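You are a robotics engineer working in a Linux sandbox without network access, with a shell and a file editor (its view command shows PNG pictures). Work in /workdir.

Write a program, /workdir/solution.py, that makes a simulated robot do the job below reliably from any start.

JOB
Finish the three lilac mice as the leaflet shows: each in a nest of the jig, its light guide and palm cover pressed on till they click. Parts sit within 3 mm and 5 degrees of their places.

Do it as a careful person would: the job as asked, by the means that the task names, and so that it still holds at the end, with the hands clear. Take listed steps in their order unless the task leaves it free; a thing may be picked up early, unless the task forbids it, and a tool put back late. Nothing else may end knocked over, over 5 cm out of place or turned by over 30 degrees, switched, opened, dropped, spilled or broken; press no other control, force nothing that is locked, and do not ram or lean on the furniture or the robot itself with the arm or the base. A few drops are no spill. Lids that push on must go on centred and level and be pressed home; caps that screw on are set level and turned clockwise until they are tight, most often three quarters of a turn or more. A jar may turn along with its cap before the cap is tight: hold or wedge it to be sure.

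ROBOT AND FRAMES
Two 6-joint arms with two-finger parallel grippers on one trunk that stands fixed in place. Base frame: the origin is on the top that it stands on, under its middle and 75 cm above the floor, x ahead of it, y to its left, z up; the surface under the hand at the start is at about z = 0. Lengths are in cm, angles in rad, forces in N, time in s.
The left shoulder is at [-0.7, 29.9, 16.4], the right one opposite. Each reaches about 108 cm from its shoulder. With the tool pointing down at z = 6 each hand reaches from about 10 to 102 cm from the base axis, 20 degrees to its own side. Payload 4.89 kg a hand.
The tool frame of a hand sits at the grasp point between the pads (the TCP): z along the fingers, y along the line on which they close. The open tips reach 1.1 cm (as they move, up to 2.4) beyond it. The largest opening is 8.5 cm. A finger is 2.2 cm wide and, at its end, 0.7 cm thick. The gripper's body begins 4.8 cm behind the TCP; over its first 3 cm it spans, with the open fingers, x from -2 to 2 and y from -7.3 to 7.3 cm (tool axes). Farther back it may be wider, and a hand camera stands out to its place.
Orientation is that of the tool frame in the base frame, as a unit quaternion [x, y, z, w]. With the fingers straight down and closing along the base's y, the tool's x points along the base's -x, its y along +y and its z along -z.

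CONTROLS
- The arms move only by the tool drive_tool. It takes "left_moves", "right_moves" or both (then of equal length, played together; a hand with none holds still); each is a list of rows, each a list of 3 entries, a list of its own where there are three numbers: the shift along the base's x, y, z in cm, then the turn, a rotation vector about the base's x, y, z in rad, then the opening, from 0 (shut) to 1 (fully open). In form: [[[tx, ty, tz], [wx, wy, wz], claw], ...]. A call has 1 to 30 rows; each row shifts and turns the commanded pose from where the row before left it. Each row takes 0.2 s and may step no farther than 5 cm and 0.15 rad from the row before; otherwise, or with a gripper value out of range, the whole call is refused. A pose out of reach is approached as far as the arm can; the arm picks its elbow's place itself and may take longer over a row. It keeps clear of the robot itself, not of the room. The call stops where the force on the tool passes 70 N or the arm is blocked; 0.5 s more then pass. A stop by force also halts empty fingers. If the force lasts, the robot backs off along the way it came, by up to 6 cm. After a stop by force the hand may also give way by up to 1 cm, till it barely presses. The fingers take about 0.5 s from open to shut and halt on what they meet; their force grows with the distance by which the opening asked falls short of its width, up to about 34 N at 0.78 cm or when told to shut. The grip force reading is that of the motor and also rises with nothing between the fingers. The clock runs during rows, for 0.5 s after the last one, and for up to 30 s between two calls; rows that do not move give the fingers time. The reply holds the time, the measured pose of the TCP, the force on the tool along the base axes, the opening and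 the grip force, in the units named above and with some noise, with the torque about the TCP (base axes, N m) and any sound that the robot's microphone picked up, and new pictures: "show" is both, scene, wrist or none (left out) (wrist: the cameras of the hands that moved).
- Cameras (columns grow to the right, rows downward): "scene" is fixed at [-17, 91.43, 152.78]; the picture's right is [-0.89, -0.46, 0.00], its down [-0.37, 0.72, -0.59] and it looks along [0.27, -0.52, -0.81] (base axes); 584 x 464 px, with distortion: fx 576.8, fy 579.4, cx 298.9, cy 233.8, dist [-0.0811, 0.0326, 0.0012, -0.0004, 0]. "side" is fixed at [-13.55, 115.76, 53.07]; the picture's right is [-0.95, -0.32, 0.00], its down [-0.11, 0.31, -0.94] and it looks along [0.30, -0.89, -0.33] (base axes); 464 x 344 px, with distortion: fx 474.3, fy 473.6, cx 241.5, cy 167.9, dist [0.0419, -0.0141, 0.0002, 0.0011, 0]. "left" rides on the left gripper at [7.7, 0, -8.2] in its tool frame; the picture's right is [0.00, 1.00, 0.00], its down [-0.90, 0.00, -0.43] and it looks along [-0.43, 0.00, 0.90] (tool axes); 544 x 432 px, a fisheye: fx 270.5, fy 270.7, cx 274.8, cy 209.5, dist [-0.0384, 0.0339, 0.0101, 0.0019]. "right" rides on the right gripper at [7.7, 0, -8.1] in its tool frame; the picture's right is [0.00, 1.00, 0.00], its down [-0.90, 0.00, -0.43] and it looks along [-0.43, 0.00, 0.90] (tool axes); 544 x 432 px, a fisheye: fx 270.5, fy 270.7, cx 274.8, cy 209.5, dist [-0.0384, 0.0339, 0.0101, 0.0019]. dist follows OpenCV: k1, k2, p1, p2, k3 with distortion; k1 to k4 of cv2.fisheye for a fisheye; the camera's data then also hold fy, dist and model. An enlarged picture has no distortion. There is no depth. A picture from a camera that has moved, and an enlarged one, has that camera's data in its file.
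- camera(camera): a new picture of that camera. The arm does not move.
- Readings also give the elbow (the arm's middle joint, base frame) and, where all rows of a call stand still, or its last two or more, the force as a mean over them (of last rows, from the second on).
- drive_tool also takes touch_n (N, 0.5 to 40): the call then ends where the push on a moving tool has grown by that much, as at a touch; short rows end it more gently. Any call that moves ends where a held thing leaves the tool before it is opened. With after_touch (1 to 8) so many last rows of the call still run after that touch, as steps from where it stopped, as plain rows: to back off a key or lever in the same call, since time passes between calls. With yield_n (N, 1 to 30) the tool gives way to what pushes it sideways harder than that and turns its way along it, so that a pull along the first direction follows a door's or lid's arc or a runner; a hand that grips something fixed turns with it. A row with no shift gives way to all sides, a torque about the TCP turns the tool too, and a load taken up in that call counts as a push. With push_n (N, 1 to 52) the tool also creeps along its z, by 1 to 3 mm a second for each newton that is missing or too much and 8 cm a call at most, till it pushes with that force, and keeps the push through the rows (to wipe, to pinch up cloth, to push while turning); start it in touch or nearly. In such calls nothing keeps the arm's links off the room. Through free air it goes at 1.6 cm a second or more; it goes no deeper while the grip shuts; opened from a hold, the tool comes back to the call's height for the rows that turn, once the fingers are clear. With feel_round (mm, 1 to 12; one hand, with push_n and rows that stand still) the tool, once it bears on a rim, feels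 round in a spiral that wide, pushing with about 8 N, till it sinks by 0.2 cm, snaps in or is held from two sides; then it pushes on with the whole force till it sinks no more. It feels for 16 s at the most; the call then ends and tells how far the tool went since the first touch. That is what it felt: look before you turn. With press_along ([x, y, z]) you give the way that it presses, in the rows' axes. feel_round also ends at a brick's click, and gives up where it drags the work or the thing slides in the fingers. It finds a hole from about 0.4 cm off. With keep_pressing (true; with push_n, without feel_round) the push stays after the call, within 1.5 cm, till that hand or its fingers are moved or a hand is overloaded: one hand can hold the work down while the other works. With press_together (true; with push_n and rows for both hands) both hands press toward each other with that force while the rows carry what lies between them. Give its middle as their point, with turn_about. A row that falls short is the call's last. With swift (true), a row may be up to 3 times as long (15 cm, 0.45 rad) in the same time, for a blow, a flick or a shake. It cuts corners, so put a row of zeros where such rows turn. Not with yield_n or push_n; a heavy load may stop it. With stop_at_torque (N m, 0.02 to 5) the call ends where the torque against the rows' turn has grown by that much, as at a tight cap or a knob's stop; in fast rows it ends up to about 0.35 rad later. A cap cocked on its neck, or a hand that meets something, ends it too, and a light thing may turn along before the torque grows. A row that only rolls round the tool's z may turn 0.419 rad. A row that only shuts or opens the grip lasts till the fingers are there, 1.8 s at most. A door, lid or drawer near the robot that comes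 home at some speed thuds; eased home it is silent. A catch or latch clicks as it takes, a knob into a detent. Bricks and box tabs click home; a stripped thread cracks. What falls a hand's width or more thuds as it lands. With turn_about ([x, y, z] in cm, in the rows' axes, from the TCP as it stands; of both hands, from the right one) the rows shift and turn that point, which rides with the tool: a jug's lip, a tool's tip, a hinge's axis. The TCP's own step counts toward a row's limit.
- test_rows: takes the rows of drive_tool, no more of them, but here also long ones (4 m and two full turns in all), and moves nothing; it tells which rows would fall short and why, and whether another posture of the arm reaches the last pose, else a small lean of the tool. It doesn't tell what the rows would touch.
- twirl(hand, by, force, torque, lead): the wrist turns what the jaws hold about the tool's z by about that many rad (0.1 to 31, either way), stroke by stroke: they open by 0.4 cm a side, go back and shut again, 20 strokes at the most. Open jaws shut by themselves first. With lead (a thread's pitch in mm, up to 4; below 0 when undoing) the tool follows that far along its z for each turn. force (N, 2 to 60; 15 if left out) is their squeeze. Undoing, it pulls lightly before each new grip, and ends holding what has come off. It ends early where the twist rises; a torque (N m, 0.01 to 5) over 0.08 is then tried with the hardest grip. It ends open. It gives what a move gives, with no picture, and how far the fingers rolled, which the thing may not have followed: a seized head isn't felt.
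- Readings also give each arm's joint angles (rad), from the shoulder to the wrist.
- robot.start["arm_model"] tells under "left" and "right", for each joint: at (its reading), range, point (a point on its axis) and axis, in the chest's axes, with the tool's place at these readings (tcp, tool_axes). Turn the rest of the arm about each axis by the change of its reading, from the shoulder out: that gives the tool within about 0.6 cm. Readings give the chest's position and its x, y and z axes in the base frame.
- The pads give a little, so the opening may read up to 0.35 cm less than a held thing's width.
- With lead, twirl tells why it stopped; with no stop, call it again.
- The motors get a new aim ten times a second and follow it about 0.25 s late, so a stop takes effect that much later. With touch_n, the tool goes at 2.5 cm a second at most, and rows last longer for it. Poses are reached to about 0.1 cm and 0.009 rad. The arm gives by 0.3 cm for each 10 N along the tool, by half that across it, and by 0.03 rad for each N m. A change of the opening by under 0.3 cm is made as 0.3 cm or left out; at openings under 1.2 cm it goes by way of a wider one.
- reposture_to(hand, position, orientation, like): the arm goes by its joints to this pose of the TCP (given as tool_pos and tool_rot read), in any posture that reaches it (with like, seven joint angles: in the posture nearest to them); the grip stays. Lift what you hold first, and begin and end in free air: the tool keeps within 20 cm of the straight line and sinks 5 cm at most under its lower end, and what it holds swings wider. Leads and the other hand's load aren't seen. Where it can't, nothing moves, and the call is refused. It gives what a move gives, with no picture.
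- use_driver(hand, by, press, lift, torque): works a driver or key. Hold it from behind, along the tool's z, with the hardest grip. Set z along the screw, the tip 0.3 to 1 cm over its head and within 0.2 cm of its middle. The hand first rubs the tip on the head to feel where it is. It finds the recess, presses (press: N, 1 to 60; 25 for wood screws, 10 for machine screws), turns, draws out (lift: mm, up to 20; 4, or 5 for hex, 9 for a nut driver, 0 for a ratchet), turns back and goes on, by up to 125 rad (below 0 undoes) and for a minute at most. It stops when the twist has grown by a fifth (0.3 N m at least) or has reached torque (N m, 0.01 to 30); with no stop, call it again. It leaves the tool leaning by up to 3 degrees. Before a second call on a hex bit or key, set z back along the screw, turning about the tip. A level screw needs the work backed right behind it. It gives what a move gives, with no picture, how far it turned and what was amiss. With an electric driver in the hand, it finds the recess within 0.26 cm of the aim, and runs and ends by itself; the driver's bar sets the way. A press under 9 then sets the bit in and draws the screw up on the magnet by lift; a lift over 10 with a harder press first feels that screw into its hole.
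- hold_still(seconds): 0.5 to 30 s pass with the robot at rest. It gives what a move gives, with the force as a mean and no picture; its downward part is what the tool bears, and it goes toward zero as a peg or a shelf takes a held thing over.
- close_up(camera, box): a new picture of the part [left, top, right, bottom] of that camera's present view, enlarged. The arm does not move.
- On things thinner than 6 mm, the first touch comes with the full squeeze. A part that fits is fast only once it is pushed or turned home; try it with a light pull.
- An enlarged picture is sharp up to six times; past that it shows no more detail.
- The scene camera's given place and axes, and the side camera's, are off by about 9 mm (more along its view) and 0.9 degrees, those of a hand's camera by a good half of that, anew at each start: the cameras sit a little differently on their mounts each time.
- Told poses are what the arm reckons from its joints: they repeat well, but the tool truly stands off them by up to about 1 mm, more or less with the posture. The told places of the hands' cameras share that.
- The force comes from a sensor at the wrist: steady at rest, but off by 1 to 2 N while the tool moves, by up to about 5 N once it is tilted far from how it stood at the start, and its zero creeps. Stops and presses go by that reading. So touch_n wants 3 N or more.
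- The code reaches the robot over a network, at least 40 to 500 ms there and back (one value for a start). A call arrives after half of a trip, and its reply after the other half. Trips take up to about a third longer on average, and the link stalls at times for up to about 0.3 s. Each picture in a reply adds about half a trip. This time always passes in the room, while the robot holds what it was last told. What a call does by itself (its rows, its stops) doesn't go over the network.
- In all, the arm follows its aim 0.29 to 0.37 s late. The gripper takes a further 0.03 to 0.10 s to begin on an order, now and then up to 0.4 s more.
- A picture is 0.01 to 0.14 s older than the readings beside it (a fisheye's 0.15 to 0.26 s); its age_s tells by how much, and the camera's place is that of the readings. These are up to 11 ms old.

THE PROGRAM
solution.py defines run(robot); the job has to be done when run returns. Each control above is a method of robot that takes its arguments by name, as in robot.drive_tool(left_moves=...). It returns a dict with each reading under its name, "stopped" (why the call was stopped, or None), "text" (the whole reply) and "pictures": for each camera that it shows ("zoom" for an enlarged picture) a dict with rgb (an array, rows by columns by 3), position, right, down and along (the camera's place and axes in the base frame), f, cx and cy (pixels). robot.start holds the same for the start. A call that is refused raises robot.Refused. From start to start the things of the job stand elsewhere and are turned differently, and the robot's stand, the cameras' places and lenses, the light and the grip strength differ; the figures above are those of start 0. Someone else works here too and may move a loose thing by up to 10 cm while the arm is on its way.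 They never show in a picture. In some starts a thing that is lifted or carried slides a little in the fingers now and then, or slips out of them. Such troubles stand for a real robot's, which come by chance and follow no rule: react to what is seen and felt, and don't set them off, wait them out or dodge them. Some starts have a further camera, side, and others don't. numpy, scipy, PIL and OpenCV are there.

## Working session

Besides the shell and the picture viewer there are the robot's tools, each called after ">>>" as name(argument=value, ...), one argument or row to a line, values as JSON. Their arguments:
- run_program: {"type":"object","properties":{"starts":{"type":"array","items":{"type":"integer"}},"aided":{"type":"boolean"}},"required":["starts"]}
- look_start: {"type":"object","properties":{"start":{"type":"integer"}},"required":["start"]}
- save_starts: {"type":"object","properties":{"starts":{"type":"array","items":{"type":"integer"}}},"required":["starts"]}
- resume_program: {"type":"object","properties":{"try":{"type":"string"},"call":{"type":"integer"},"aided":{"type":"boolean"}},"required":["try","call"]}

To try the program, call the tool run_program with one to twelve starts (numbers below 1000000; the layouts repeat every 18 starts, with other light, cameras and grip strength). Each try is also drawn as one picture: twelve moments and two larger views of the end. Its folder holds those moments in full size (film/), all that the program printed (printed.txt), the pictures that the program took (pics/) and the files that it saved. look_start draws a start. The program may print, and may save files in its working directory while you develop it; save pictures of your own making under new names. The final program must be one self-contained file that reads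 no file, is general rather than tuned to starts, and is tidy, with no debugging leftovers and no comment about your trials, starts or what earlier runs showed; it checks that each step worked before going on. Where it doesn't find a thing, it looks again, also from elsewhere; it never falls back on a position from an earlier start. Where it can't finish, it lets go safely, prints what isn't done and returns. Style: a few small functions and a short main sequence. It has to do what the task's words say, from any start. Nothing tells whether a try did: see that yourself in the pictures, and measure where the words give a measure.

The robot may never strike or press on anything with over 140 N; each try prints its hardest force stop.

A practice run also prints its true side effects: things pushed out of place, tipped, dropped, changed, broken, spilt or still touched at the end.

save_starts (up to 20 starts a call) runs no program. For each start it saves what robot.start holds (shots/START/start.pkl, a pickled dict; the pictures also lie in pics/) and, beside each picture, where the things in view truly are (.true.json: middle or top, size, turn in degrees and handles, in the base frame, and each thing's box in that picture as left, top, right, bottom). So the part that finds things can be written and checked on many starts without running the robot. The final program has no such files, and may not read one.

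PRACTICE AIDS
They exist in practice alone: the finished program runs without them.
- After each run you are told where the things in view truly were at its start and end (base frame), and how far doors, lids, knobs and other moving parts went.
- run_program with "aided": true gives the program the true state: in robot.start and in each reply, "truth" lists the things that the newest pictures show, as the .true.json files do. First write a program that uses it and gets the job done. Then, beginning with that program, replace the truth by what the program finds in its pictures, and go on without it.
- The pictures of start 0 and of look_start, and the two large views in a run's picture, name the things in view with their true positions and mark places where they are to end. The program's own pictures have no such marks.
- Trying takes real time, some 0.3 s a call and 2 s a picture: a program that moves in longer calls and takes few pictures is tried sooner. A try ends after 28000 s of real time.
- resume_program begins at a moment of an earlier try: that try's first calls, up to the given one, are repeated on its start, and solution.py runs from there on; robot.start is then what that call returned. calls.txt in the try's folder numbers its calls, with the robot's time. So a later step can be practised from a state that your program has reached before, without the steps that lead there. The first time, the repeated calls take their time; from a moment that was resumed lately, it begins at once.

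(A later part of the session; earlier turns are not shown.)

```bash
cd /workdir && ls && wc -l core.py arm.py steps.py && cat core.py
```

```text
__pycache__
arm.py
cal0.py
calt.py
cfit.py
core.py
core_v1.py
dev.py
devrun.py
exp1.py
hold.py
laid.py
lays.py
lg.sh
main.py
mfit.py
mice.pkl
mont.py
off.py
pics
runs
sh2.py
shots
show.py
solution.py
spy.py
start0
steps.py
steps_v1.py
t.py
t2.py
t3.py
t4.py
t5.py
tray.pkl
v
vis.py
  298 core.py
  146 arm.py
  298 steps.py
  742 total
"""Put three mice into the jig, then press a light guide and a palm cover onto each.

Lengths are in cm and angles in degrees. A pose is a 4x4 matrix in the base frame.
A mouse's frame lies on its foot, with x towards its rear; its parts' frames are parallel to it.
A hand's frame lies at the TCP, with z away from the fingertips and the camera on the -x side.
"""
from contextlib import suppress
from types import SimpleNamespace

import cv2
import numpy as np
from numpy.linalg import inv, norm
from scipy.ndimage import gaussian_filter1d
from scipy.spatial.transform import Rotation


# ---------------------------------------------------------------- poses

def rigid(position, rotation):
    pose = np.eye(4)
    pose[:3, :3], pose[:3, 3] = rotation.as_matrix(), position
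    return pose


def frame(x=0, y=0, z=0, yaw=0, pitch=0, roll=0):
    return rigid([x, y, z], Rotation.from_euler("ZYX", [yaw, pitch, roll], degrees=True))


def numbers(pose):
    return np.r_[pose[:3, 3], Rotation.from_matrix(pose[:3, :3]).as_euler("ZYX", degrees=True)]


def place(pose, points):
    return np.asarray(points, float) @ pose[:3, :3].T + pose[:3, 3]


def turned(pose, yaw):
    """A pose turned on the spot, about the vertical."""
    return rigid(pose[:3, 3], Rotation.from_matrix((frame(yaw=yaw) @ pose)[:3, :3]))


def near(pose, other, distance, angle=180):
    gap = inv(other) @ pose
    return norm(gap[:3, 3]) < distance and np.degrees(Rotation.from_matrix(gap[:3, :3]).magnitude()) <= angle


# ---------------------------------------------------------------- what the things look like

def trace(points, step=0.25):
    """Cut a line into short segments. Seen from above, the stronger side of an edge is on its left."""
    points = np.asarray(points, float)
    cuts = [np.linspace(a, b, 1 + max(1, round(norm((b - a) / step)))) for a, b in zip(points, points[1:])]
    return np.concatenate([np.stack([cut[:-1], cut[1:]], 1) for cut in cuts])


def mirrored(*lines):
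    segments = np.concatenate([trace(line) for line in lines])
    return np.concatenate([segments, segments[:, ::-1] * [1, -1, 1]])


def arch(x, half_width, top, bottom, power=0.8):
    angle = np.linspace(0, np.pi, 25)
    across, up = np.sign(np.cos(angle)) * np.abs(np.cos(angle)) ** power, np.abs(np.sin(angle)) ** power
    return np.c_[np.full(25, x), half_width * across, bottom + (top - bottom) * up]


def outline(view, pose, cloud, step=0.2):
    """The silhouette of a convex shell, without the chords that span its openings."""
    corners = cloud[cv2.convexHull(np.float32(view.project(place(pose, cloud))), clockwise=True, returnPoints=False)[:, 0]]
    return np.concatenate([trace(pair, step) for pair in zip(corners, np.roll(corners, -1, 0)) if norm(pair[0] - pair[1]) < 1.6])


def patch(xs, ys, z):
    return np.array([(x, y, z) for x in xs for y in ys], float)


NEST_YS = (-10, 0, 10)
JIG_MARKS = np.concatenate([trace(np.array([(-4, -.39, 0), (-1.6, -.39, 0), (-1.6, .39, 0), (-4, .39, 0), (-4, -.39, 0)])[::-1]
                                  + (0, y, 0)) for y in NEST_YS])
STRIP_XS = [-5.3, -4.5, -3.5, -2.5, -1.5, -0.5, 0.1]
MOUSE_LIGHT = mirrored(
    np.c_[STRIP_XS, [.46, .49, .52, .53, .54, .52, .49], [2.27, 2.54, 2.86, 3.12, 3.37, 3.61, 3.71]],
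    np.c_[np.full(6, .27), [.6, 1.25, 2, 2.5, 2.85, 3.05], [3.75, 3.82, 3.74, 3.58, 3.40, 3.20]],
    [(2.645 + .178 * np.cos(a), .946 + .178 * np.sin(a), 3.09) for a in np.linspace(0, 2 * np.pi, 9)])
MOUSE_TINT = mirrored(
    np.c_[STRIP_XS, [1.07, 1.12, 1.16, 1.19, 1.19, 1.17, 1.16], [2.34, 2.61, 2.91, 3.18, 3.43, 3.65, 3.77]],
    [(-5.385, .35, 2.28), (-5.385, 1.05, 2.28)])
COVER_SHELL = np.concatenate([arch(*section) for section in [
    (-2.46, 3.28, 1.55, -.83), (-1.5, 3.30, 1.53, -.97), (-.5, 3.24, 1.33, -1.13), (.4, 2.94, .93, -1.27),
    (1.2, 2.48, .42, -1.39), (1.8, 1.88, -.15, -1.48), (2.2, 1.28, -.68, -1.54), (2.46, .5, -1.21, -1.55)]])
COVER_RIM = trace(arch(-2.46, 3.13, 1.40, -.83)[5:-5])
COVER_LOGO = mirrored([(-.33, -.29, 1.28), (-.73, -.02, 1.40)])
GUIDE_BAND = np.concatenate([arch(x, 3.25, 1.15, -1.15, .75) for x in (-.2, .2)])


def jig_edges(view, pose):
    return [("light", JIG_MARKS)]


def mouse_edges(view, pose):
    return [("light", MOUSE_LIGHT), ("tint", MOUSE_TINT)]


def guide_edges(view, pose):
    across = place(inv(pose), view.pose[:3, 3])[0]
    underside = trace(arch(0.2 * np.sign(across), 2.85, .42, -1.15)[3:-3][::-1 if across > 0 else 1])
    return [("tint", outline(view, pose, GUIDE_BAND, (.04, .3, .3)))] + [("tint", underside)] * int(abs(across) > 0.2)


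def cover_edges(view, pose):
    edges = [("tint", outline(view, pose, COVER_SHELL)), ("light", COVER_LOGO)]
    seen_from_front = place(inv(pose), view.pose[:3, 3])[0] < -4
    return edges + [("tint", COVER_RIM)] * int(seen_from_front)


# ---------------------------------------------------------------- pictures

def project(lens, camera, points):
    x, y, z = np.moveaxis(place(inv(camera), points), -1, 0)
    if lens.get("model") == "fisheye":
        angle = np.arctan2(np.hypot(x, y), z)
        gain = angle * np.polyval([*lens["dist"][::-1], 1], angle ** 2) / (np.hypot(x, y) + 1e-9)
    else:
        gain = 1 / np.maximum(z, 1e-3)
    return np.stack([lens["cx"] + lens["f"] * gain * x, lens["cy"] + lens.get("fy", lens["f"]) * gain * y], -1)


def camera_axes(picture):
    return Rotation.from_matrix(np.transpose([picture[key] for key in ("right", "down", "along")]))


class View:
    def __init__(self, picture, pose, balance):
        self.lens, self.pose = picture, pose
        self.rgb = cv2.GaussianBlur(np.float32(picture["rgb"] * balance), (0, 0), 0.8)
        red, green, blue = cv2.split(self.rgb)
        self.planes = {"light": (red + green + blue) / 3, "tint": (red + blue) / 2 - green}

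    def project(self, points, shift=np.eye(4)):
        return project(self.lens, self.pose @ shift, points)


def sample(image, pixels):
    return cv2.remap(image, np.float32(pixels), None, cv2.INTER_LINEAR, borderValue=(np.nan,) * 4)


def find_edges(view, shift, plane, segments, reach):
    """For each segment: the pixel of the best edge across it, and its normal in cm a pixel (NaN if there is none)."""
    ends = view.project(segments, shift)
    middle, along = ends.mean(1), ends[:, 1] - ends[:, 0]
    normal = along[:, ::-1] * [1, -1] / (norm(along, axis=1, keepdims=True) + 1e-9)
    scale = view.lens["f"] / norm(segments.mean(1) - view.pose[:3, 3], axis=1)
    half = int(reach * np.median(scale)) + 2
    steps = np.arange(-half - 5, half + 6)
    profile = sample(view.planes[plane], middle[:, None] + steps[:, None] * normal[:, None])
    slope = np.nan_to_num(gaussian_filter1d(profile, 1.2, order=1))[:, 5:-5]
    peak = 1 + np.argmax(slope[:, 1:-1] * (1 - 0.5 * (steps[6:-6] / half) ** 2), axis=1)
    before, top, after = np.take_along_axis(slope, peak[:, None] + [-1, 0, 1], 1).T
    offset = peak - half + np.clip((after - before) / np.maximum(2 * (2 * top - before - after), 1e-6), -1, 1)
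    scale[top < max(1.0, 0.25 * np.median(top))] = np.nan
    return middle + offset[:, None] * normal, normal / scale[:, None]


def fit(views, edges, pose, slack, start=(), reach=0.8):
    """Shift a pose (six slacks), and the camera's mount (six more), till the model's edges lie on the pictures' edges."""
    slack, state = (np.r_[values, np.zeros(12 - len(values))] for values in (slack, start))

    def unpack(state):
        return pose @ frame(*(state * slack)[:6]), frame(*(state * slack)[6:])

    def errors(state):
        now, shift = unpack(state)
        return np.concatenate([((view.project(place(now, points), shift) - pixels) * normals).sum(1)
                               for view, points, pixels, normals in matches])

    free = np.flatnonzero(slack)
    for reach in np.geomspace(reach, 0.1, 7):
        now, shift = unpack(state)
        matches = [(view, segments.mean(1), *find_edges(view, shift, plane, place(now, segments), reach))
                   for view in views for plane, segments in edges(view, now)]
        error = errors(state)
        jacobian = np.nan_to_num([errors(state + 1e-3 * np.eye(12)[i]) - error for i in free]) * 1e3
        error, step = np.nan_to_num(error), np.zeros(len(free))
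        for _ in range(4):
            weighted = jacobian / (0.07 ** 2 * (1 + ((error + step @ jacobian) / (0.3 * reach)) ** 2) ** 2)
            step = -np.linalg.solve(weighted @ jacobian.T + np.eye(len(free)), weighted @ error + state[free])
        state[free] += step
    now, shift = unpack(state)
    tolerance = max(0.04, 0.8 * norm(now[:3, 3] - views[0].pose[:3, 3]) / views[0].lens["f"])
    return SimpleNamespace(pose=now, shift=shift, state=state, match=np.mean(np.abs(errors(state)) < tolerance))


def best_fit(view, edges, pose, slack):
    """Fit from scattered starting points, till one of them matches well."""
    best = fit([view], edges, pose, slack)
    for start in np.random.default_rng(0).uniform(-2, 2, (30, 6)):
        if best.match > 0.82:
            break
        other = fit([view], edges, pose, slack, start)
        if other.match > best.match + 0.05:
            best = other
    return best


CELL = 0.25


def colour_map(view, colour, grid, z):
    """Which cells of the level plane at a height show a colour."""
    red, green, blue = cv2.split(sample(view.rgb, view.project(np.dstack([grid, np.full(grid.shape[:2], z)]))))
    light, tint = (red + green + blue) / 3, (red + blue) / 2 - green
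    rosy = (tint > 0.08 * light + 4) & (red > green)
    return {"lilac": rosy & (blue > 1.04 * red),
            "pink": cv2.dilate(np.uint8(rosy & (blue < 1.1 * red)), np.ones((2, 2))) > 0,
            "black": (light < 80) & (green < 1.3 * red + 8),
            "grey": (light > 70) & (np.abs(tint) < 0.07 * light) & (red < 1.05 * blue) & (blue < 1.4 * red),
            "mark": light < 0.72 * cv2.morphologyEx(np.nan_to_num(light), cv2.MORPH_CLOSE, np.ones((7, 7)))}[colour]


def search(view, kind, centre, span):
    """The poses round a point of the bench at which a kind's coloured patches show, the nearest first."""
    grid = np.stack(np.meshgrid(*[np.arange(c - span, c + span, CELL) for c in centre[:2]], indexing="ij"), -1)
    maps = [colour_map(view, colour, grid, points[0, 2]) == shows for colour, shows, points in kind.patches]
    cells, found = np.argwhere(maps[0]), []
    for yaw in kind.yaws:
        offsets = [np.int32(np.round(place(frame(yaw=yaw), points)[:, :2] / CELL)) for _, _, points in kind.patches]
        at, score = cells - offsets[0][0], np.ones(len(cells))
        for layer, offset in zip(maps, offsets):
            index = np.clip(at[:, None] + offset, 0, len(grid) - 1)
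            share = layer[index[..., 0], index[..., 1]].mean(1)
            at, score = at[share > 0.5], (score * share)[share > 0.5]
        found.append(np.c_[score, grid[0, 0] + at * CELL, np.full(len(at), yaw)][score > kind.score])
    found, poses = np.concatenate(found), []
    while len(found):
        best = found[found[:, 0].argmax()]
        around = norm(found[:, 1:3] - best[1:3], axis=1) < 4
        ties = found[around & (found[:, 0] > 0.97 * best[0]) & (np.abs(found[:, 3] - best[3]) < 25)].mean(0)
        poses.append(frame(*ties[1:3], 0, ties[3]) @ kind.rest)
        found = found[~around]
    return sorted(poses, key=lambda pose: norm(pose[:2, 3] - centre[:2]))


# ---------------------------------------------------------------- the kinds of things

def grip_at(x, z, tilt, reach, yaw):
    """The hand's pose that puts the middle of the fingertips at a point of a thing's middle plane."""
    return frame(x, 0, z, 0, tilt) @ frame(0, 0, reach, yaw)


def mouse_grips(yaw, *tilts):
    return [grip_at(max(1.3, 1.8 - 1.7 * lean), 0.95 + 0.45 * abs(lean), tilt, 1.75, yaw)
            for tilt, lean in zip(tilts, np.sin(np.radians(tilts)))]


def leaning(grips, angle):
    """The same grips with the hand leaning to either side, and a little higher."""
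    return [frame(z=1.2, roll=roll) @ frame(z=-1) @ grip for grip in grips for roll in (angle, -angle)]


def cover_grips(*tilts):
    return [frame(pitch=9) @ grip_at(-1.2, -1.15 + 1.1 * abs(lean), tilt, 1.85, yaw)
            for tilt, lean in zip(tilts, np.sin(np.radians(tilts))) for yaw in (0, 180)]


JIG = SimpleNamespace(
    name="jig", edges=jig_edges, rest=frame(z=1), radius=15, yaws=range(-20, 21, 2), score=0.6, nudges=[],
    patches=[("mark", True, patch([-2.8, -3.6, -2], NEST_YS, 1)), ("grey", True, patch([0, 3, 5], NEST_YS, 1)),
             ("grey", True, patch([-8.5, 8.5], range(-14, 15, 4), 1)), ("grey", False, patch([-11, 11], range(-14, 15, 4), 1))],
    lying=([1, 1, 1, 4, 0, 0], 0.4))
MOUSE = SimpleNamespace(
    name="mouse", edges=mouse_edges, rest=frame(), radius=8, yaws=range(0, 360, 8), score=0.4, nudges=[],
    patches=[("lilac", True, patch([-2, -.5, -1.2, -3, -4, -4.8], [-2.1, 2.1], 3)),
             ("black", True, patch([1.2, 2, 3, 4], [-1.8, 0, 1.8], 2.6)),
             ("lilac", False, patch([-4.5, -3.5, -2.5, -1.5, -.5], [-.5, .5], 3.1)),
             ("lilac", False, np.r_[patch([-5, -3, -1], [-4.2, 4.2], 2.3), patch([-7.3], [-2, 0, 2], 2.3)])],
    lying=([.6, .6, .5, 8, 5, 5], 0.58), in_hand=([.6, .3, .6, 3, 12, 5], 0.55), hovers=(5.5, 2.4),
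    grips=[mouse_grips(0, 0, 10, -10), mouse_grips(0, 20, -20)],
    steep=[mouse_grips(180, 0, -20, 20, -30, -35) + mouse_grips(0, 30, 40),
           leaning(mouse_grips(0, 0, 20, -20) + mouse_grips(180, 0, -20, 20), 10)],
    open=8.5, shut=0, width=(6.2, 6.9), supply=(5, 30), seat=frame(.65))
GUIDE = SimpleNamespace(
    name="light guide", edges=guide_edges, rest=frame(z=1.6), radius=5, yaws=range(-90, 90, 6), score=0.7, nudges=[],
    patches=[("pink", True, patch([0], [0, -.8, .8, -1.6, 1.6, -2.2, 2.2], 2.3)),
             ("pink", False, np.r_[patch([-1.8, 1.8], [-2, 0, 2], 2.3), patch([0], [-4.2, 4.2], 2.3)]),
             ("lilac", False, patch([-1, 1], [-2, 0, 2], 2.3))],
    lying=([.5, 1.3, .3, 8, 1, 1], 0.6), in_hand=([.05, .6, .15, 1, 1, 4], 0.42), hovers=(2.4,),
    grips=[[grip_at(0, .87, 0, 2.4, yaw) for yaw in (90, -90)]], steep=[],
    open=2.2, shut=0, width=(.15, .6), supply=(8, -24), seat=frame(1.07, 0, 2.77), button=(1.3, 0, 4.05))
COVER = SimpleNamespace(
    name="palm cover", edges=cover_edges, rest=frame(z=1.6, pitch=-9), radius=5, yaws=range(0, 360, 15), score=0.7,
    nudges=[frame(pitch=9) @ frame(yaw=yaw, pitch=-9) for yaw in range(40, 360, 40)],
    patches=[("lilac", True, patch([0, -1.6, -.8, .8, 1.5], [0, -.6, .6], 2.2)),
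             ("lilac", True, patch([-1.8, -.8, .2], [-2.4, 2.4], 1.8)),
             ("lilac", False, np.r_[patch([-3.4], [-2, 0, 2], 1.6), patch([-1.5, .5], [-4.1, 4.1], 1.6),
                                    patch([2.6], [-2.7, 2.7], 1.6), patch([3.4], [0], 1.6)])],
    lying=([.6, .6, .5, 10, 5, 5], 0.7), in_hand=([.5, .1, .5, 2, 12, 2], 0.5), hovers=(2.4,),
    grips=[cover_grips(0), cover_grips(10)], steep=[cover_grips(20, -15, 30, -30, 40)],
    open=7.5, shut=5.75, width=(5.6, 6.8), supply=(8, -33), seat=frame(3.88, 0, 2.43), button=(3.5, 0, 3.95))
```

```bash
cd /workdir && cat arm.py
```

```text
# ---------------------------------------------------------------- an arm

class Trouble(Exception):
    """A step did not work."""


LANE_X, CARRY_Z, HIGH_Z = 32, 10.5, 38
WRIST_LENGTH, WRIST_OFFSET = 27, 13.3
STILL = [0, 0, 0]


class Arm:
    def __init__(self, robot, side):
        self.robot, self.side, self.sign = robot, side, 1 if side == "left" else -1
        self.base = np.add(robot.start["chest position"], robot.start["arm_model"][side]["point"][0])[:2]
        self.clicked = False
        self.read(robot.start)
        self.lens = robot.start["pictures"][side]
        self.eye = inv(self.pose) @ rigid(self.pose[:3, 3], camera_axes(self.lens))
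        self.mount = inv(self.pose @ self.eye) @ rigid(self.lens["position"], camera_axes(self.lens))
        self.balance, self.claw, self.parked = np.ones(3), 1.0, False
        self.jig = self.taken_at = None

    def read(self, reply):
        tool = rigid(reply[self.side + "_tool_pos"], Rotation.from_quat(reply[self.side + "_tool_rot"]))
        self.pose = tool @ frame(pitch=180)
        self.force, self.width, self.squeeze = (np.array(reply[self.side + key]) for key in ("_ft_force", "_width", "_grasp_force"))
        self.clicked |= "snap" in reply.get("text", "")
        return reply

    def heading(self, at):
        """The yaw at which the last joint is in the middle of its range."""
        x, y = place(frame(*at), [0, 0, WRIST_LENGTH])[:2] - self.base
        return np.degrees(np.arctan2(y, x) + self.sign * np.arcsin(min(1, WRIST_OFFSET / np.hypot(x, y))))

    def unwound(self, pose):
        at = numbers(pose)
        at[3] -= 360 * round((at[3] - self.heading(at)) / 360)
        return at

    def route(self, start, goal):
        """Way points that keep long moves, and their turning, in the free lane between the robot and the leaflet."""
        start, goal = self.unwound(start), self.unwound(goal)
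        if norm(goal[:2] - start[:2]) < 12 and abs(goal[3] - start[3]) < 45:
            return [goal]
        stops = [np.r_[x, at[1], max(at[2], CARRY_Z), at[3:]]
                 for at, x in ((start, start[0]), (start, LANE_X), (goal, LANE_X), (goal, goal[0]))]
        for at in stops[1:3]:
            at[3] = np.clip(at[3], self.heading(at) - 165, self.heading(at) + 165)
        return stops + [goal]

    def rows(self, stops, shift=3.5, turn=7.5):
        track = [self.unwound(self.pose)]
        for stop in stops:
            gap = np.abs(stop - track[-1])
            count = int(np.ceil(max(norm(gap[:3]) / shift, gap[3:].sum() / turn, 1)))
            track += list(np.linspace(track[-1], stop, count + 1)[1:])
        poses = [frame(*at) for at in track]
        return [[(b - a)[:3, 3].tolist(), Rotation.from_matrix(b[:3, :3] @ a[:3, :3].T).as_rotvec().tolist(), self.claw]
                for a, b in zip(poses, poses[1:])]

    def reaches(self, *goals):
        stops = [stop for a, b in zip((self.pose,) + goals, goals) for stop in self.route(a, b)]
        for turn in (45, 90):
            rows = self.rows(stops, 100, turn)
            if len(rows) <= 30:
                break
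        try:
            return "fall short" not in self.robot.test_rows(**{self.side + "_moves": rows})["text"]
        except self.robot.Refused:
            return False

    def drive(self, rows, **options):
        rows = rows + [[STILL, STILL, self.claw]] * 3
        for first in range(0, len(rows), 30):
            reply = self.read(self.robot.drive_tool(**{self.side + "_moves": rows[first:first + 30]}, **options))
            if reply["stopped"]:
                break
        return reply

    def follow(self, stops):
        reply = self.drive(self.rows(stops))
        if reply["stopped"] or not near(self.pose, frame(*stops[-1]), 1, 5):
            raise Trouble(f"the {self.side} arm did not arrive: {reply['stopped'] or 'out of reach'}")

    def move(self, goal):
        self.follow(self.route(self.pose, goal))

    def settle(self, goal):
        for _ in range(3):
            self.move(goal)
            if near(self.pose, goal, 0.035):
                break

    def shift(self, by):
        return self.drive([[list(by), STILL, self.claw]])

    def touches(self, goal, force, step=0.3):
        """Go slowly to a pose; tell whether something was in the way."""
        return bool(self.drive(self.rows([self.unwound(goal)], step), touch_n=force)["stopped"])

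    def grip(self, opening):
        self.claw = min(1.0, opening / 8.5)
        for _ in range(3):
            if not self.shift(STILL)["stopped"]:
                break

    def holds(self, kind):
        return self.squeeze > 1.5 and kind.width[0] < self.width < kind.width[1]

    def rise(self, height):
        at = self.unwound(self.pose)
        at[2] = max(at[2], height)
        self.follow([at])

    def swing(self, angles):
        return [np.r_[self.base + 40 * np.array([np.cos(a), self.sign * np.sin(a)]), HIGH_Z, self.sign * np.degrees(a) / 2, 0, 0]
                for a in np.radians(angles)]

    def park(self):
        """Swing the arm round to its own side, where the other one has the whole table."""
        if not self.parked:
            self.rise(HIGH_Z)
            self.move(frame(*self.swing([0])[0]))
            self.follow(self.swing([40, 80, 120]))
            self.parked = True

    def unpark(self):
        if self.parked:
            self.follow(self.swing([80, 40, 0]))
            self.parked = False

    def look(self, centre=None, radius=None):
        """The whole picture of the hand's camera, or a close-up of what lies round a point."""
        if centre is None:
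            picture = self.robot.camera(camera=self.side)["pictures"][self.side]
        else:
            camera = self.pose @ self.eye @ self.mount
            pixel = project(self.lens, camera, centre)
            half = max(46, self.lens["f"] * np.arctan2(radius, norm(centre - camera[:3, 3])))
            size = np.array(self.lens["rgb"].shape[1::-1]) - 1
            box = np.r_[np.clip(pixel - half, 0, size - 92), np.clip(pixel + half, 92, size)]
            picture = self.robot.close_up(camera=self.side, box=[int(edge) for edge in box])["pictures"]["zoom"]
        return View(picture, rigid(self.pose[:3, 3], camera_axes(picture)) @ self.mount, self.balance)
```

```bash
cd /workdir && cat steps.py
```

```text
# ---------------------------------------------------------------- finding things

SURVEY_YS = range(-36, 63, 14)
PLATE_COLOUR = np.array([133, 140, 146])


def measure(arm, kind, guess, limits=None, nudges=()):
    """The pose of a thing near a guess, from a close-up."""
    slack, least_match = limits or kind.lying
    view = arm.look(guess[:3, 3], kind.radius)
    if nudges:
        fits = [fit([view], kind.edges, guess @ nudge, slack) for nudge in (frame(), *nudges)]
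        guess = max(fits, key=lambda result: result.match).pose
    best = best_fit(view, kind.edges, guess, slack)
    if best.match < least_match:
        raise Trouble(f"the {kind.name} is not where it was expected")
    return best.pose


def seated(arm, kind, seat):
    pose = measure(arm, kind, seat)
    if not near(pose, seat, 0.4, 4):
        raise Trouble(f"the {kind.name} lies askew")
    return pose


def locate(arm, kind, centre, taken=()):
    """Find the thing of a kind that is nearest to a point and not at a taken place, looking from one place after another."""
    arm.grip(8.5)
    for y in sorted(SURVEY_YS, key=lambda y: abs(y - centre[1])):
        outlook = frame(LANE_X, y, HIGH_Z, 0, 12)
        if not arm.reaches(outlook):
            continue
        arm.move(outlook)
        view = arm.look(np.array([LANE_X, y, 0]), 22) if kind is GUIDE else arm.look()
        guesses = [guess for guess in search(view, kind, centre, 60) if not any(near(guess, pose, 3) for pose in taken)]
        for guess in guesses[:4]:
            with suppress(Trouble):
                return measure(arm, kind, guess, nudges=kind.nudges)
    raise Trouble(f"no {kind.name} was found")


def calibrate(arm, jig):
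    """Fit the camera's mount and colours, and the jig's pose as this arm reckons it, to pictures of the empty jig."""
    views, state, jig = [], (), frame(*jig[:2, 3], 0, numbers(jig)[3]) @ JIG.rest
    for y, height, yaw, pitch in [(0, 16, 0, 25), (0, 16, 0, -10), (-10, 5, 0, 0), (10, 5, 0, 0), (0, 5, 90, 0), (0, 5, -90, 0)]:
        mark = jig @ frame(-2.8, y)
        outlook = mark @ frame(0, 0, 0, yaw, pitch) @ frame(z=height)
        if arm.reaches(outlook):
            arm.move(outlook)
            views.append(arm.look(mark[:3, 3], 13 if height > 10 else 3))
            result = fit(views, jig_edges, jig, [1, 1, .15, 3, .2, .2] + [.6] * 6, state, reach=1.2)
            state = result.state
    if len(views) < 4 or result.match < 0.3:
        raise Trouble("the jig's marks could not be measured")
    arm.jig, arm.mount = result.pose, arm.mount @ result.shift
    plate = place(arm.jig, patch(range(-6, 7, 2), range(-12, 13, 2), 0))[None]
    colour = np.nanmedian(np.hstack([sample(view.rgb, view.project(plate, result.shift)) for view in views[:2]]), axis=(0, 1))
    arm.balance = arm.balance * PLATE_COLOUR / colour


class Bench:
    """The two arms, of which one works while the other is parked."""

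    def __init__(self, robot):
        self.arm, self.spare = Arm(robot, "right"), Arm(robot, "left")
        self.vacated, self.mice = {}, {}

    def swap(self):
        self.arm.park()
        self.arm, self.spare = self.spare, self.arm
        self.arm.unpark()

    def set_up(self):
        self.arm.rise(HIGH_Z)
        self.spare.park()
        jig = locate(self.arm, JIG, np.array([LANE_X, 6]))
        calibrate(self.arm, jig)
        self.swap()
        calibrate(self.arm, self.spare.jig)

    def nest(self, y):
        return self.arm.jig @ frame(y=y) @ MOUSE.seat

    def seat(self, kind, y):
        return self.nest(y) if kind is MOUSE else self.nest(y) @ kind.seat

    def check_mouse(self, y):
        self.mice[y] = inv(self.arm.jig) @ seated(self.arm, MOUSE, self.nest(y))

    def mouse(self, y):
        """The pose of the mouse in a nest; as it was last seen, if a part hides it now."""
        with suppress(Trouble):
            self.check_mouse(y)
        return self.arm.jig @ self.mice[y]


# ---------------------------------------------------------------- picking up and setting down

def choose_grip(bench, tiers, pose, goals):
    """A grip with which the working arm, or else the other, reaches both a thing and one of its goals."""
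    for tier in tiers:
        for swap in (False, True):
            if swap:
                bench.swap()
            for grip in sorted(tier, key=lambda grip: place(pose @ grip, [-8, 0, 0])[0] > pose[0, 3] + 3):
                for goal in sorted(goals, key=lambda goal: (goal @ grip)[0, 2]):
                    if bench.arm.reaches(pose @ grip @ frame(z=7), pose @ grip, goal @ grip):
                        return grip, goal
    return None, None


def feel_height(arm, guide, grip):
    """Correct a guide's height by touching its top, of which the fingers may take only 3 mm."""
    contact = guide @ frame(z=1.15) @ frame(0, 0, 2.4, numbers(grip)[3])
    arm.grip(0)
    arm.move(frame(z=1) @ contact)
    if not arm.touches(frame(z=-.6) @ contact, 3, 0.1):
        raise Trouble("the light guide is not where it was expected")
    guide = frame(z=arm.pose[2, 3] - contact[2, 3]) @ guide
    arm.shift([0, 0, 1])
    arm.grip(GUIDE.open)
    return guide


def pick_up(arm, kind, pose, grip):
    """Take hold of a thing and lift it; returns its pose in the hand."""
    arm.grip(kind.open)
    arm.move(pose @ grip @ frame(z=7))
    pose = measure(arm, kind, pose)
    if kind is GUIDE:
        pose = feel_height(arm, pose, grip)
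    else:
        arm.move(pose @ grip @ frame(z=4))
    if arm.touches(pose @ grip, 6):
        raise Trouble(f"something is in the way at the {kind.name}")
    if not near(measure(arm, kind, pose), pose, 0.6, 6):
        raise Trouble(f"the {kind.name} has moved")
    arm.settle(pose @ grip)
    arm.grip(kind.shut)
    if not arm.holds(kind):
        raise Trouble(f"the {kind.name} was not gripped")
    arm.taken_at, arm.clicked = arm.pose, False
    arm.rise(CARRY_Z)
    return inv(grip)


def check_hold(arm, kind, held):
    """The pose of a thing in the hand, which changes when it slides."""
    if not arm.holds(kind):
        raise Trouble(f"the {kind.name} has slipped out")
    return inv(arm.pose) @ measure(arm, kind, arm.pose @ held, kind.in_hand)


def hover(arm, kind, held, goal):
    """Bring a held thing to just over its goal; returns its pose in the hand."""
    arm.move(frame(z=5.5) @ goal @ inv(held))
    for height in kind.hovers:
        arm.touches(frame(z=height) @ goal @ inv(held), 8, 0.5)
        held = check_hold(arm, kind, held)
    return held


def release(arm, opening):
    arm.grip(opening)
    arm.taken_at = None
    arm.move(arm.pose @ frame(z=5))


def set_down(arm, kind, held, goal):
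    arm.settle(frame(z=1.2) @ goal @ inv(held))
    arm.touches(frame(z=-.3) @ goal @ inv(held), 5)
    release(arm, min(kind.open, 7.8))


def let_go(arm):
    """Put back what the hand still holds, and lift it clear."""
    if arm.taken_at is not None and arm.squeeze > 1.5 and arm.width > 0.15:
        with suppress(Trouble):
            arm.rise(CARRY_Z)
            arm.move(frame(z=4) @ arm.taken_at)
            arm.touches(arm.taken_at, 4)
    arm.grip(arm.width + 1.2)
    arm.taken_at = None
    arm.rise(CARRY_Z)


def fetch(bench, kind, pose, goal):
    """Pick a thing up. One that lies too awkwardly to go straight to its goal is first shifted to a vacated place."""
    grip, _ = choose_grip(bench, kind.grips, pose, [goal])
    spot = bench.vacated.setdefault(kind.name, pose)
    if grip is None:
        grip, spot = choose_grip(bench, kind.steep, pose, [spot, turned(spot, 180)])
        if grip is not None:
            held = pick_up(bench.arm, kind, pose, grip)
            set_down(bench.arm, kind, hover(bench.arm, kind, held, spot), spot)
            pose, (grip, _) = spot, choose_grip(bench, kind.grips, spot, [goal])
    if grip is None:
        raise Trouble(f"the {kind.name} is out of reach")
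    return pick_up(bench.arm, kind, pose, grip)


# ---------------------------------------------------------------- putting together

def lay_guide(arm, mouse, held):
    """Bring the guide up against the wall of its groove, and lower it along that till a finger rests on the wall."""
    forward, lowest = -mouse[:3, 0], mouse[2, 3] + 6.25
    for _ in range(5):
        arm.settle(mouse @ frame(.25, 0, .8) @ GUIDE.seat @ inv(held))
        free = arm.force
        for _ in range(10):
            arm.shift(0.08 * forward)
            if (free - arm.force) @ forward > 1.2:
                break
        arm.touches(frame(z=-.8) @ arm.pose, 5, 0.15)
        if arm.pose[2, 3] < lowest + 0.09:
            return release(arm, 1.0)
    raise Trouble("the light guide does not go into its groove")


def lay_cover(arm, mouse, held):
    """Lower the cover just behind the guide."""
    goal = mouse @ frame(.07) @ COVER.seat @ inv(held)
    arm.settle(frame(z=1.2) @ goal)
    arm.touches(frame(z=.1) @ goal, 4, 0.15)
    arm.settle(frame(z=arm.pose[2, 3] - goal[2, 3]) @ goal)
    release(arm, 7.5)


def press_home(arm, kind, mouse):
    """Press on a part with shut fingers, harder and harder, till it clicks."""
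    yaw = 0 if kind is COVER else 90 * np.sign(numbers(inv(mouse) @ arm.pose)[3])
    contact = mouse @ frame(*kind.button, yaw) @ frame(z=2.4)
    arm.grip(0)
    arm.move(frame(z=3) @ contact)
    arm.settle(frame(z=.6) @ contact)
    free = arm.force[2]
    for _ in range(14):
        if arm.clicked or arm.force[2] - free > 48:
            break
        arm.shift([0, 0, -.25])
    arm.shift([0, 0, 4])
    if not arm.clicked:
        raise Trouble(f"the {kind.name} did not click")


def assemble(bench, kind, held, y):
    """Put a held mouse into a nest, or a held part onto the mouse in that nest."""
    arm = bench.arm
    held = hover(arm, kind, held, bench.seat(kind, y))
    if kind is MOUSE:
        set_down(arm, kind, held, bench.nest(y))
        return bench.check_mouse(y)
    (lay_guide if kind is GUIDE else lay_cover)(arm, bench.mouse(y), held)
    mouse = bench.mouse(y)
    seated(arm, kind, mouse @ kind.seat)
    press_home(arm, kind, mouse)
    bench.mouse(y)


def find_again(bench, kind, y):
    """After a mishap: look for the thing at its seat, and then round about."""
    arm, seat = bench.arm, bench.seat(kind, y)
    arm.grip(8.5)
    with suppress(Trouble):
        arm.move(seat @ kind.grips[0][0] @ frame(z=7))
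        return measure(arm, kind, seat)
    return locate(arm, kind, seat[:2, 3], [bench.seat(kind, other) for other in NEST_YS if other < y])


def install(bench, kind, y):
    for attempt in range(6):
        try:
            if attempt:
                pose = find_again(bench, kind, y)
            else:
                pose = locate(bench.arm, kind, bench.arm.jig[:2, 3] + kind.supply, [bench.seat(kind, other) for other in NEST_YS])
            return assemble(bench, kind, fetch(bench, kind, pose, bench.seat(kind, y)), y)
        except Trouble as trouble:
            print(f"Trying again: {trouble}.")
            let_go(bench.arm)
    raise Trouble(f"the {kind.name} could not be fitted")


def run(robot):
    bench, to_do = Bench(robot), [(kind, y) for kind in (MOUSE, GUIDE, COVER) for y in NEST_YS]
    try:
        bench.set_up()
        while to_do:
            install(bench, *to_do[0])
            to_do.pop(0)
    except (Trouble, robot.Refused) as trouble:
        print(f"Stopped: {trouble}. Not done:", ", ".join(f"{kind.name} {NEST_YS.index(y) + 1}" for kind, y in to_do))
    with suppress(Trouble, robot.Refused):
        let_go(bench.arm)
        bench.arm.rise(HIGH_Z)
```

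```bash
cd /workdir && cat devrun.py lg.sh sh2.py exp1.py; ls runs runs/025*; cat lays.py
```

```text
"""dev wrapper: logs every measurement against the truth"""
import numpy as np, traceback, pickle, time
import main
from spy import Spy
np.set_printoptions(suppress=True,linewidth=200,precision=2)
KEY={'mouse':'lilac mouse','light guide':'guide','palm cover':'cover'}
def wrap(robot):
    R=Spy(robot); st={}
    look0,fit0,meas0,cal0=main.Arm.look,main.best_fit,main.measure,main.calibrate
    def look(a,*x,**k):
        v=look0(a,*x,**k); R.pics[-1].update(pose=v.pose.copy(),balance=a.balance,hand=a.pose.copy()); return v
    def fit(*a,**k):
        st['f']=fit0(*a,**k); return st['f']
    def cal(arm,jig):
        cal0(arm,jig); R.note('CAL',arm.side,main.numbers(jig),main.numbers(arm.jig),arm.balance)
    def measure(arm,kind,guess,*a,**k):
        p=None
        try:
            p=meas0(arm,kind,guess,*a,**k); return p
        finally:
            b=st['f']; n=main.numbers(b.pose)
            R.pics[-1].update(kind=kind.name,guess=guess,fit=b.pose,match=b.match,tag=traceback.extract_stack()[-2].name)
            s=f"M {R.pics[-1]['tag']} {arm.side[0]} {kind.name[-5:]} #{len(R.pics)-1} m={b.match:.2f} {'' if p is not None else 'NONE'} at {n[:4]} d {main.numbers(np.linalg.inv(guess)@b.pose)}"
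            T=[t for t in (R.truth or []) if KEY.get(kind.name,'?') in t['name'] and 'size' in t]
            if T:
                c=main.place(b.pose,[0,0,1.9 if kind.name=='mouse' else 0]); t=min(T,key=lambda t:np.linalg.norm(c-t['centre']))
                s+=f" err {c-t['centre']} {(n[3]-t['yaw']-90+180)%360-180:.1f} tilt {t['tilt']}"
            R.note(s)
    def pr(*a): R.note('PRINT',*a); print(R.n,*a)
    main.Arm.look,main.best_fit,main.measure,main.calibrate,main.print=look,fit,measure,cal,pr
    return R
def run(robot,f=None):
    R=wrap(robot); t=time.time()
    try: (f or main.run)(R)
    except Exception: s=traceback.format_exc(); R.note(s); print(s[-120:])
    finally: R.dump(); print('calls',R.n,'pics',len(R.pics),'t',R.last['time'],'real',round(time.time()-t))
#!/bin/bash
# lg.sh RUN from to
awk -v a=$2 -v b=$3 '$1>=a && $1<=b' runs/$1*/spy.txt | grep -v "test every" | sed 's/  */ /g; s/\[ /[/g; s/ \]/]/g; s/stopped in row/STOP/; s/the force on the tool changed by as much.*/touch/; s/(right hand)://; s/(left hand)://' | sed "s,stops so far: [0-9]*\, the hardest at [0-9]* N,," | cut -c1-${4:-150}
"""python3 sh2.py cols scale run:idx,idx ..."""
from show import *
ims,lab=[],[]
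for a in sys.argv[3:]:
    r,I=a.split(':'); L=load(r.replace('s','_start')+'/../'+'' if False else r.replace('s','_start')) if False else pickle.load(open(f"/workdir/runs/{r.replace('s','_start')}/log.pkl",'rb'))
    for i in map(int,I.split(',')): ims.append(draw(L[i])); lab.append(f"{r[3:]} {i} {L[i].get('tag','')} {L[i].get('match',0):.2f}")
mont(ims,'v/a.png',int(sys.argv[1]),float(sys.argv[2]),lab)
import devrun, main as M, numpy as np
from main import *
def f(R):
    b=Bench(R); b.set_up(); install(b,MOUSE,0)
    pose=locate(b.arm,GUIDE,b.arm.jig[:2,3]+GUIDE.supply)
    grip,_=choose_grip(b,GUIDE.grips,pose,[b.seat(GUIDE,0)]); a=b.arm
    a.grip(2.2); a.move(pose@grip@frame(z=7)); pose=M.measure(a,GUIDE,pose)
    a.grip(0); a.move(pose@grip@frame(z=1.3))
    for _ in range(3):
        a.touches(pose@grip,3,.1); R.note('TOP',a.pose[2,3]-2.4,'fit',pose[2,3]+1.15,a.force); top=a.pose[2,3]-2.4
        a.shift([0,0,.7])
    a.grip(2.2); pose[2,3]=top-1.15; grip=frame(z=.15)@grip
    a.settle(pose@grip); a.grip(0); R.note('OVERLAP',top-(a.pose[2,3]-2.4))
    a.rise(CARRY_Z); held=inv(grip)
    held=hover(a,GUIDE,held,b.seat(GUIDE,0)); held=inv(grip)@frame(y=(grip@held)[1,3])
    for dx,dy in [(.6,0),(.3,0),(.2,0),(.15,0),(.1,0),(.05,0),(0,0),(0,.3),(0,-.3),(0,.6),(0,-.6),(0,0)]:
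        a.move(frame(z=2.4)@b.seat(GUIDE,0)@inv(held)); m=M.measure(a,MOUSE,b.nest(0))
        g=m@frame(dx,dy)@GUIDE.seat@inv(held)
        a.settle(frame(z=1.3)@g); f0=a.force
        a.touches(frame(z=-.2)@g,3,.1)
        R.note('PROBE',dx,dy,numbers(inv(m@GUIDE.seat)@a.pose@held)[:3],a.force-f0)
        a.shift([0,0,1.2])
def run(robot): devrun.run(robot,f)
runs:
020_start0
020_start1
020_start15
020_start8
021_start10
021_start11
021_start13
021_start15
021_start17
021_start2
021_start3
021_start4
021_start5
021_start6
021_start7
021_start9
022_start10
022_start3
023_start10
023_start11
023_start12
023_start13
023_start14
023_start15
023_start16
023_start3
023_start4
023_start9
024_start16
025_start1
025_start11
025_start14
025_start15
025_start16
025_start4
025_start8
025_start9

runs/025_start1:
calls.txt
film
film.png
log.pkl
pics
printed.txt
solution.py
spy.txt

runs/025_start11:
calls.txt
film
film.png
log.pkl
pics
printed.txt
solution.py
spy.txt

runs/025_start14:
calls.txt
film
film.png
log.pkl
pics
printed.txt
solution.py
spy.txt

runs/025_start15:
calls.txt
film
film.png
log.pkl
pics
printed.txt
solution.py
spy.txt

runs/025_start16:
calls.txt
film
film.png
log.pkl
pics
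printed.txt
solution.py
spy.txt

runs/025_start4:
calls.txt
film
film.png
log.pkl
pics
printed.txt
solution.py
spy.txt

runs/025_start8:
calls.txt
film
film.png
log.pkl
pics
printed.txt
solution.py
spy.txt

runs/025_start9:
calls.txt
film
film.png
log.pkl
pics
printed.txt
solution.py
spy.txt
import re,glob,sys,numpy as np
np.set_printoptions(suppress=True,precision=2,linewidth=200)
def vec(l,k): return np.array(re.search(k+r' \[(.*?)\]',l).group(1).replace(',',' ').split(),float)
for f in sorted(glob.glob(f'runs/{sys.argv[1]}*/spy.txt')):
    L=[l for l in open(f) if ' test ' not in l]
    for i,l in enumerate(L):
        if 'M check_hold' in l and ' guide #' in l and 'check_hold' not in ''.join(L[i+1:i+3]):
            try:
                j=next(k for k in range(i,len(L)) if "'touch_n': 5" in L[k])
                m0=[x for x in L[i-1:i+2] if 'mouse #' in x][0]; m1=L[j+3]; g=L[j+4]
                a=vec(m0,' at'); b=vec(m1,' at')
                print(f.split('/')[1][:3],f.split('start')[1][:-8].ljust(2),l.split()[3],'d',vec(l,' d')[[1,2,5]],'n',j-i-2,'F',vec(L[j-1],' F')[0],'pre',(vec(L[j-1],' p')-a[:3])[:2],'stop',vec(L[j],' p')-a[:3],vec(L[j],' F'),'rel',(vec(L[j+1],' p')-vec(L[j],' p'))[0].round(2),'mv',(b-a)[0].round(2),re.search(r'm=\S+',g).group(0)[2:])
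            except Exception as e: print(f,e)
```

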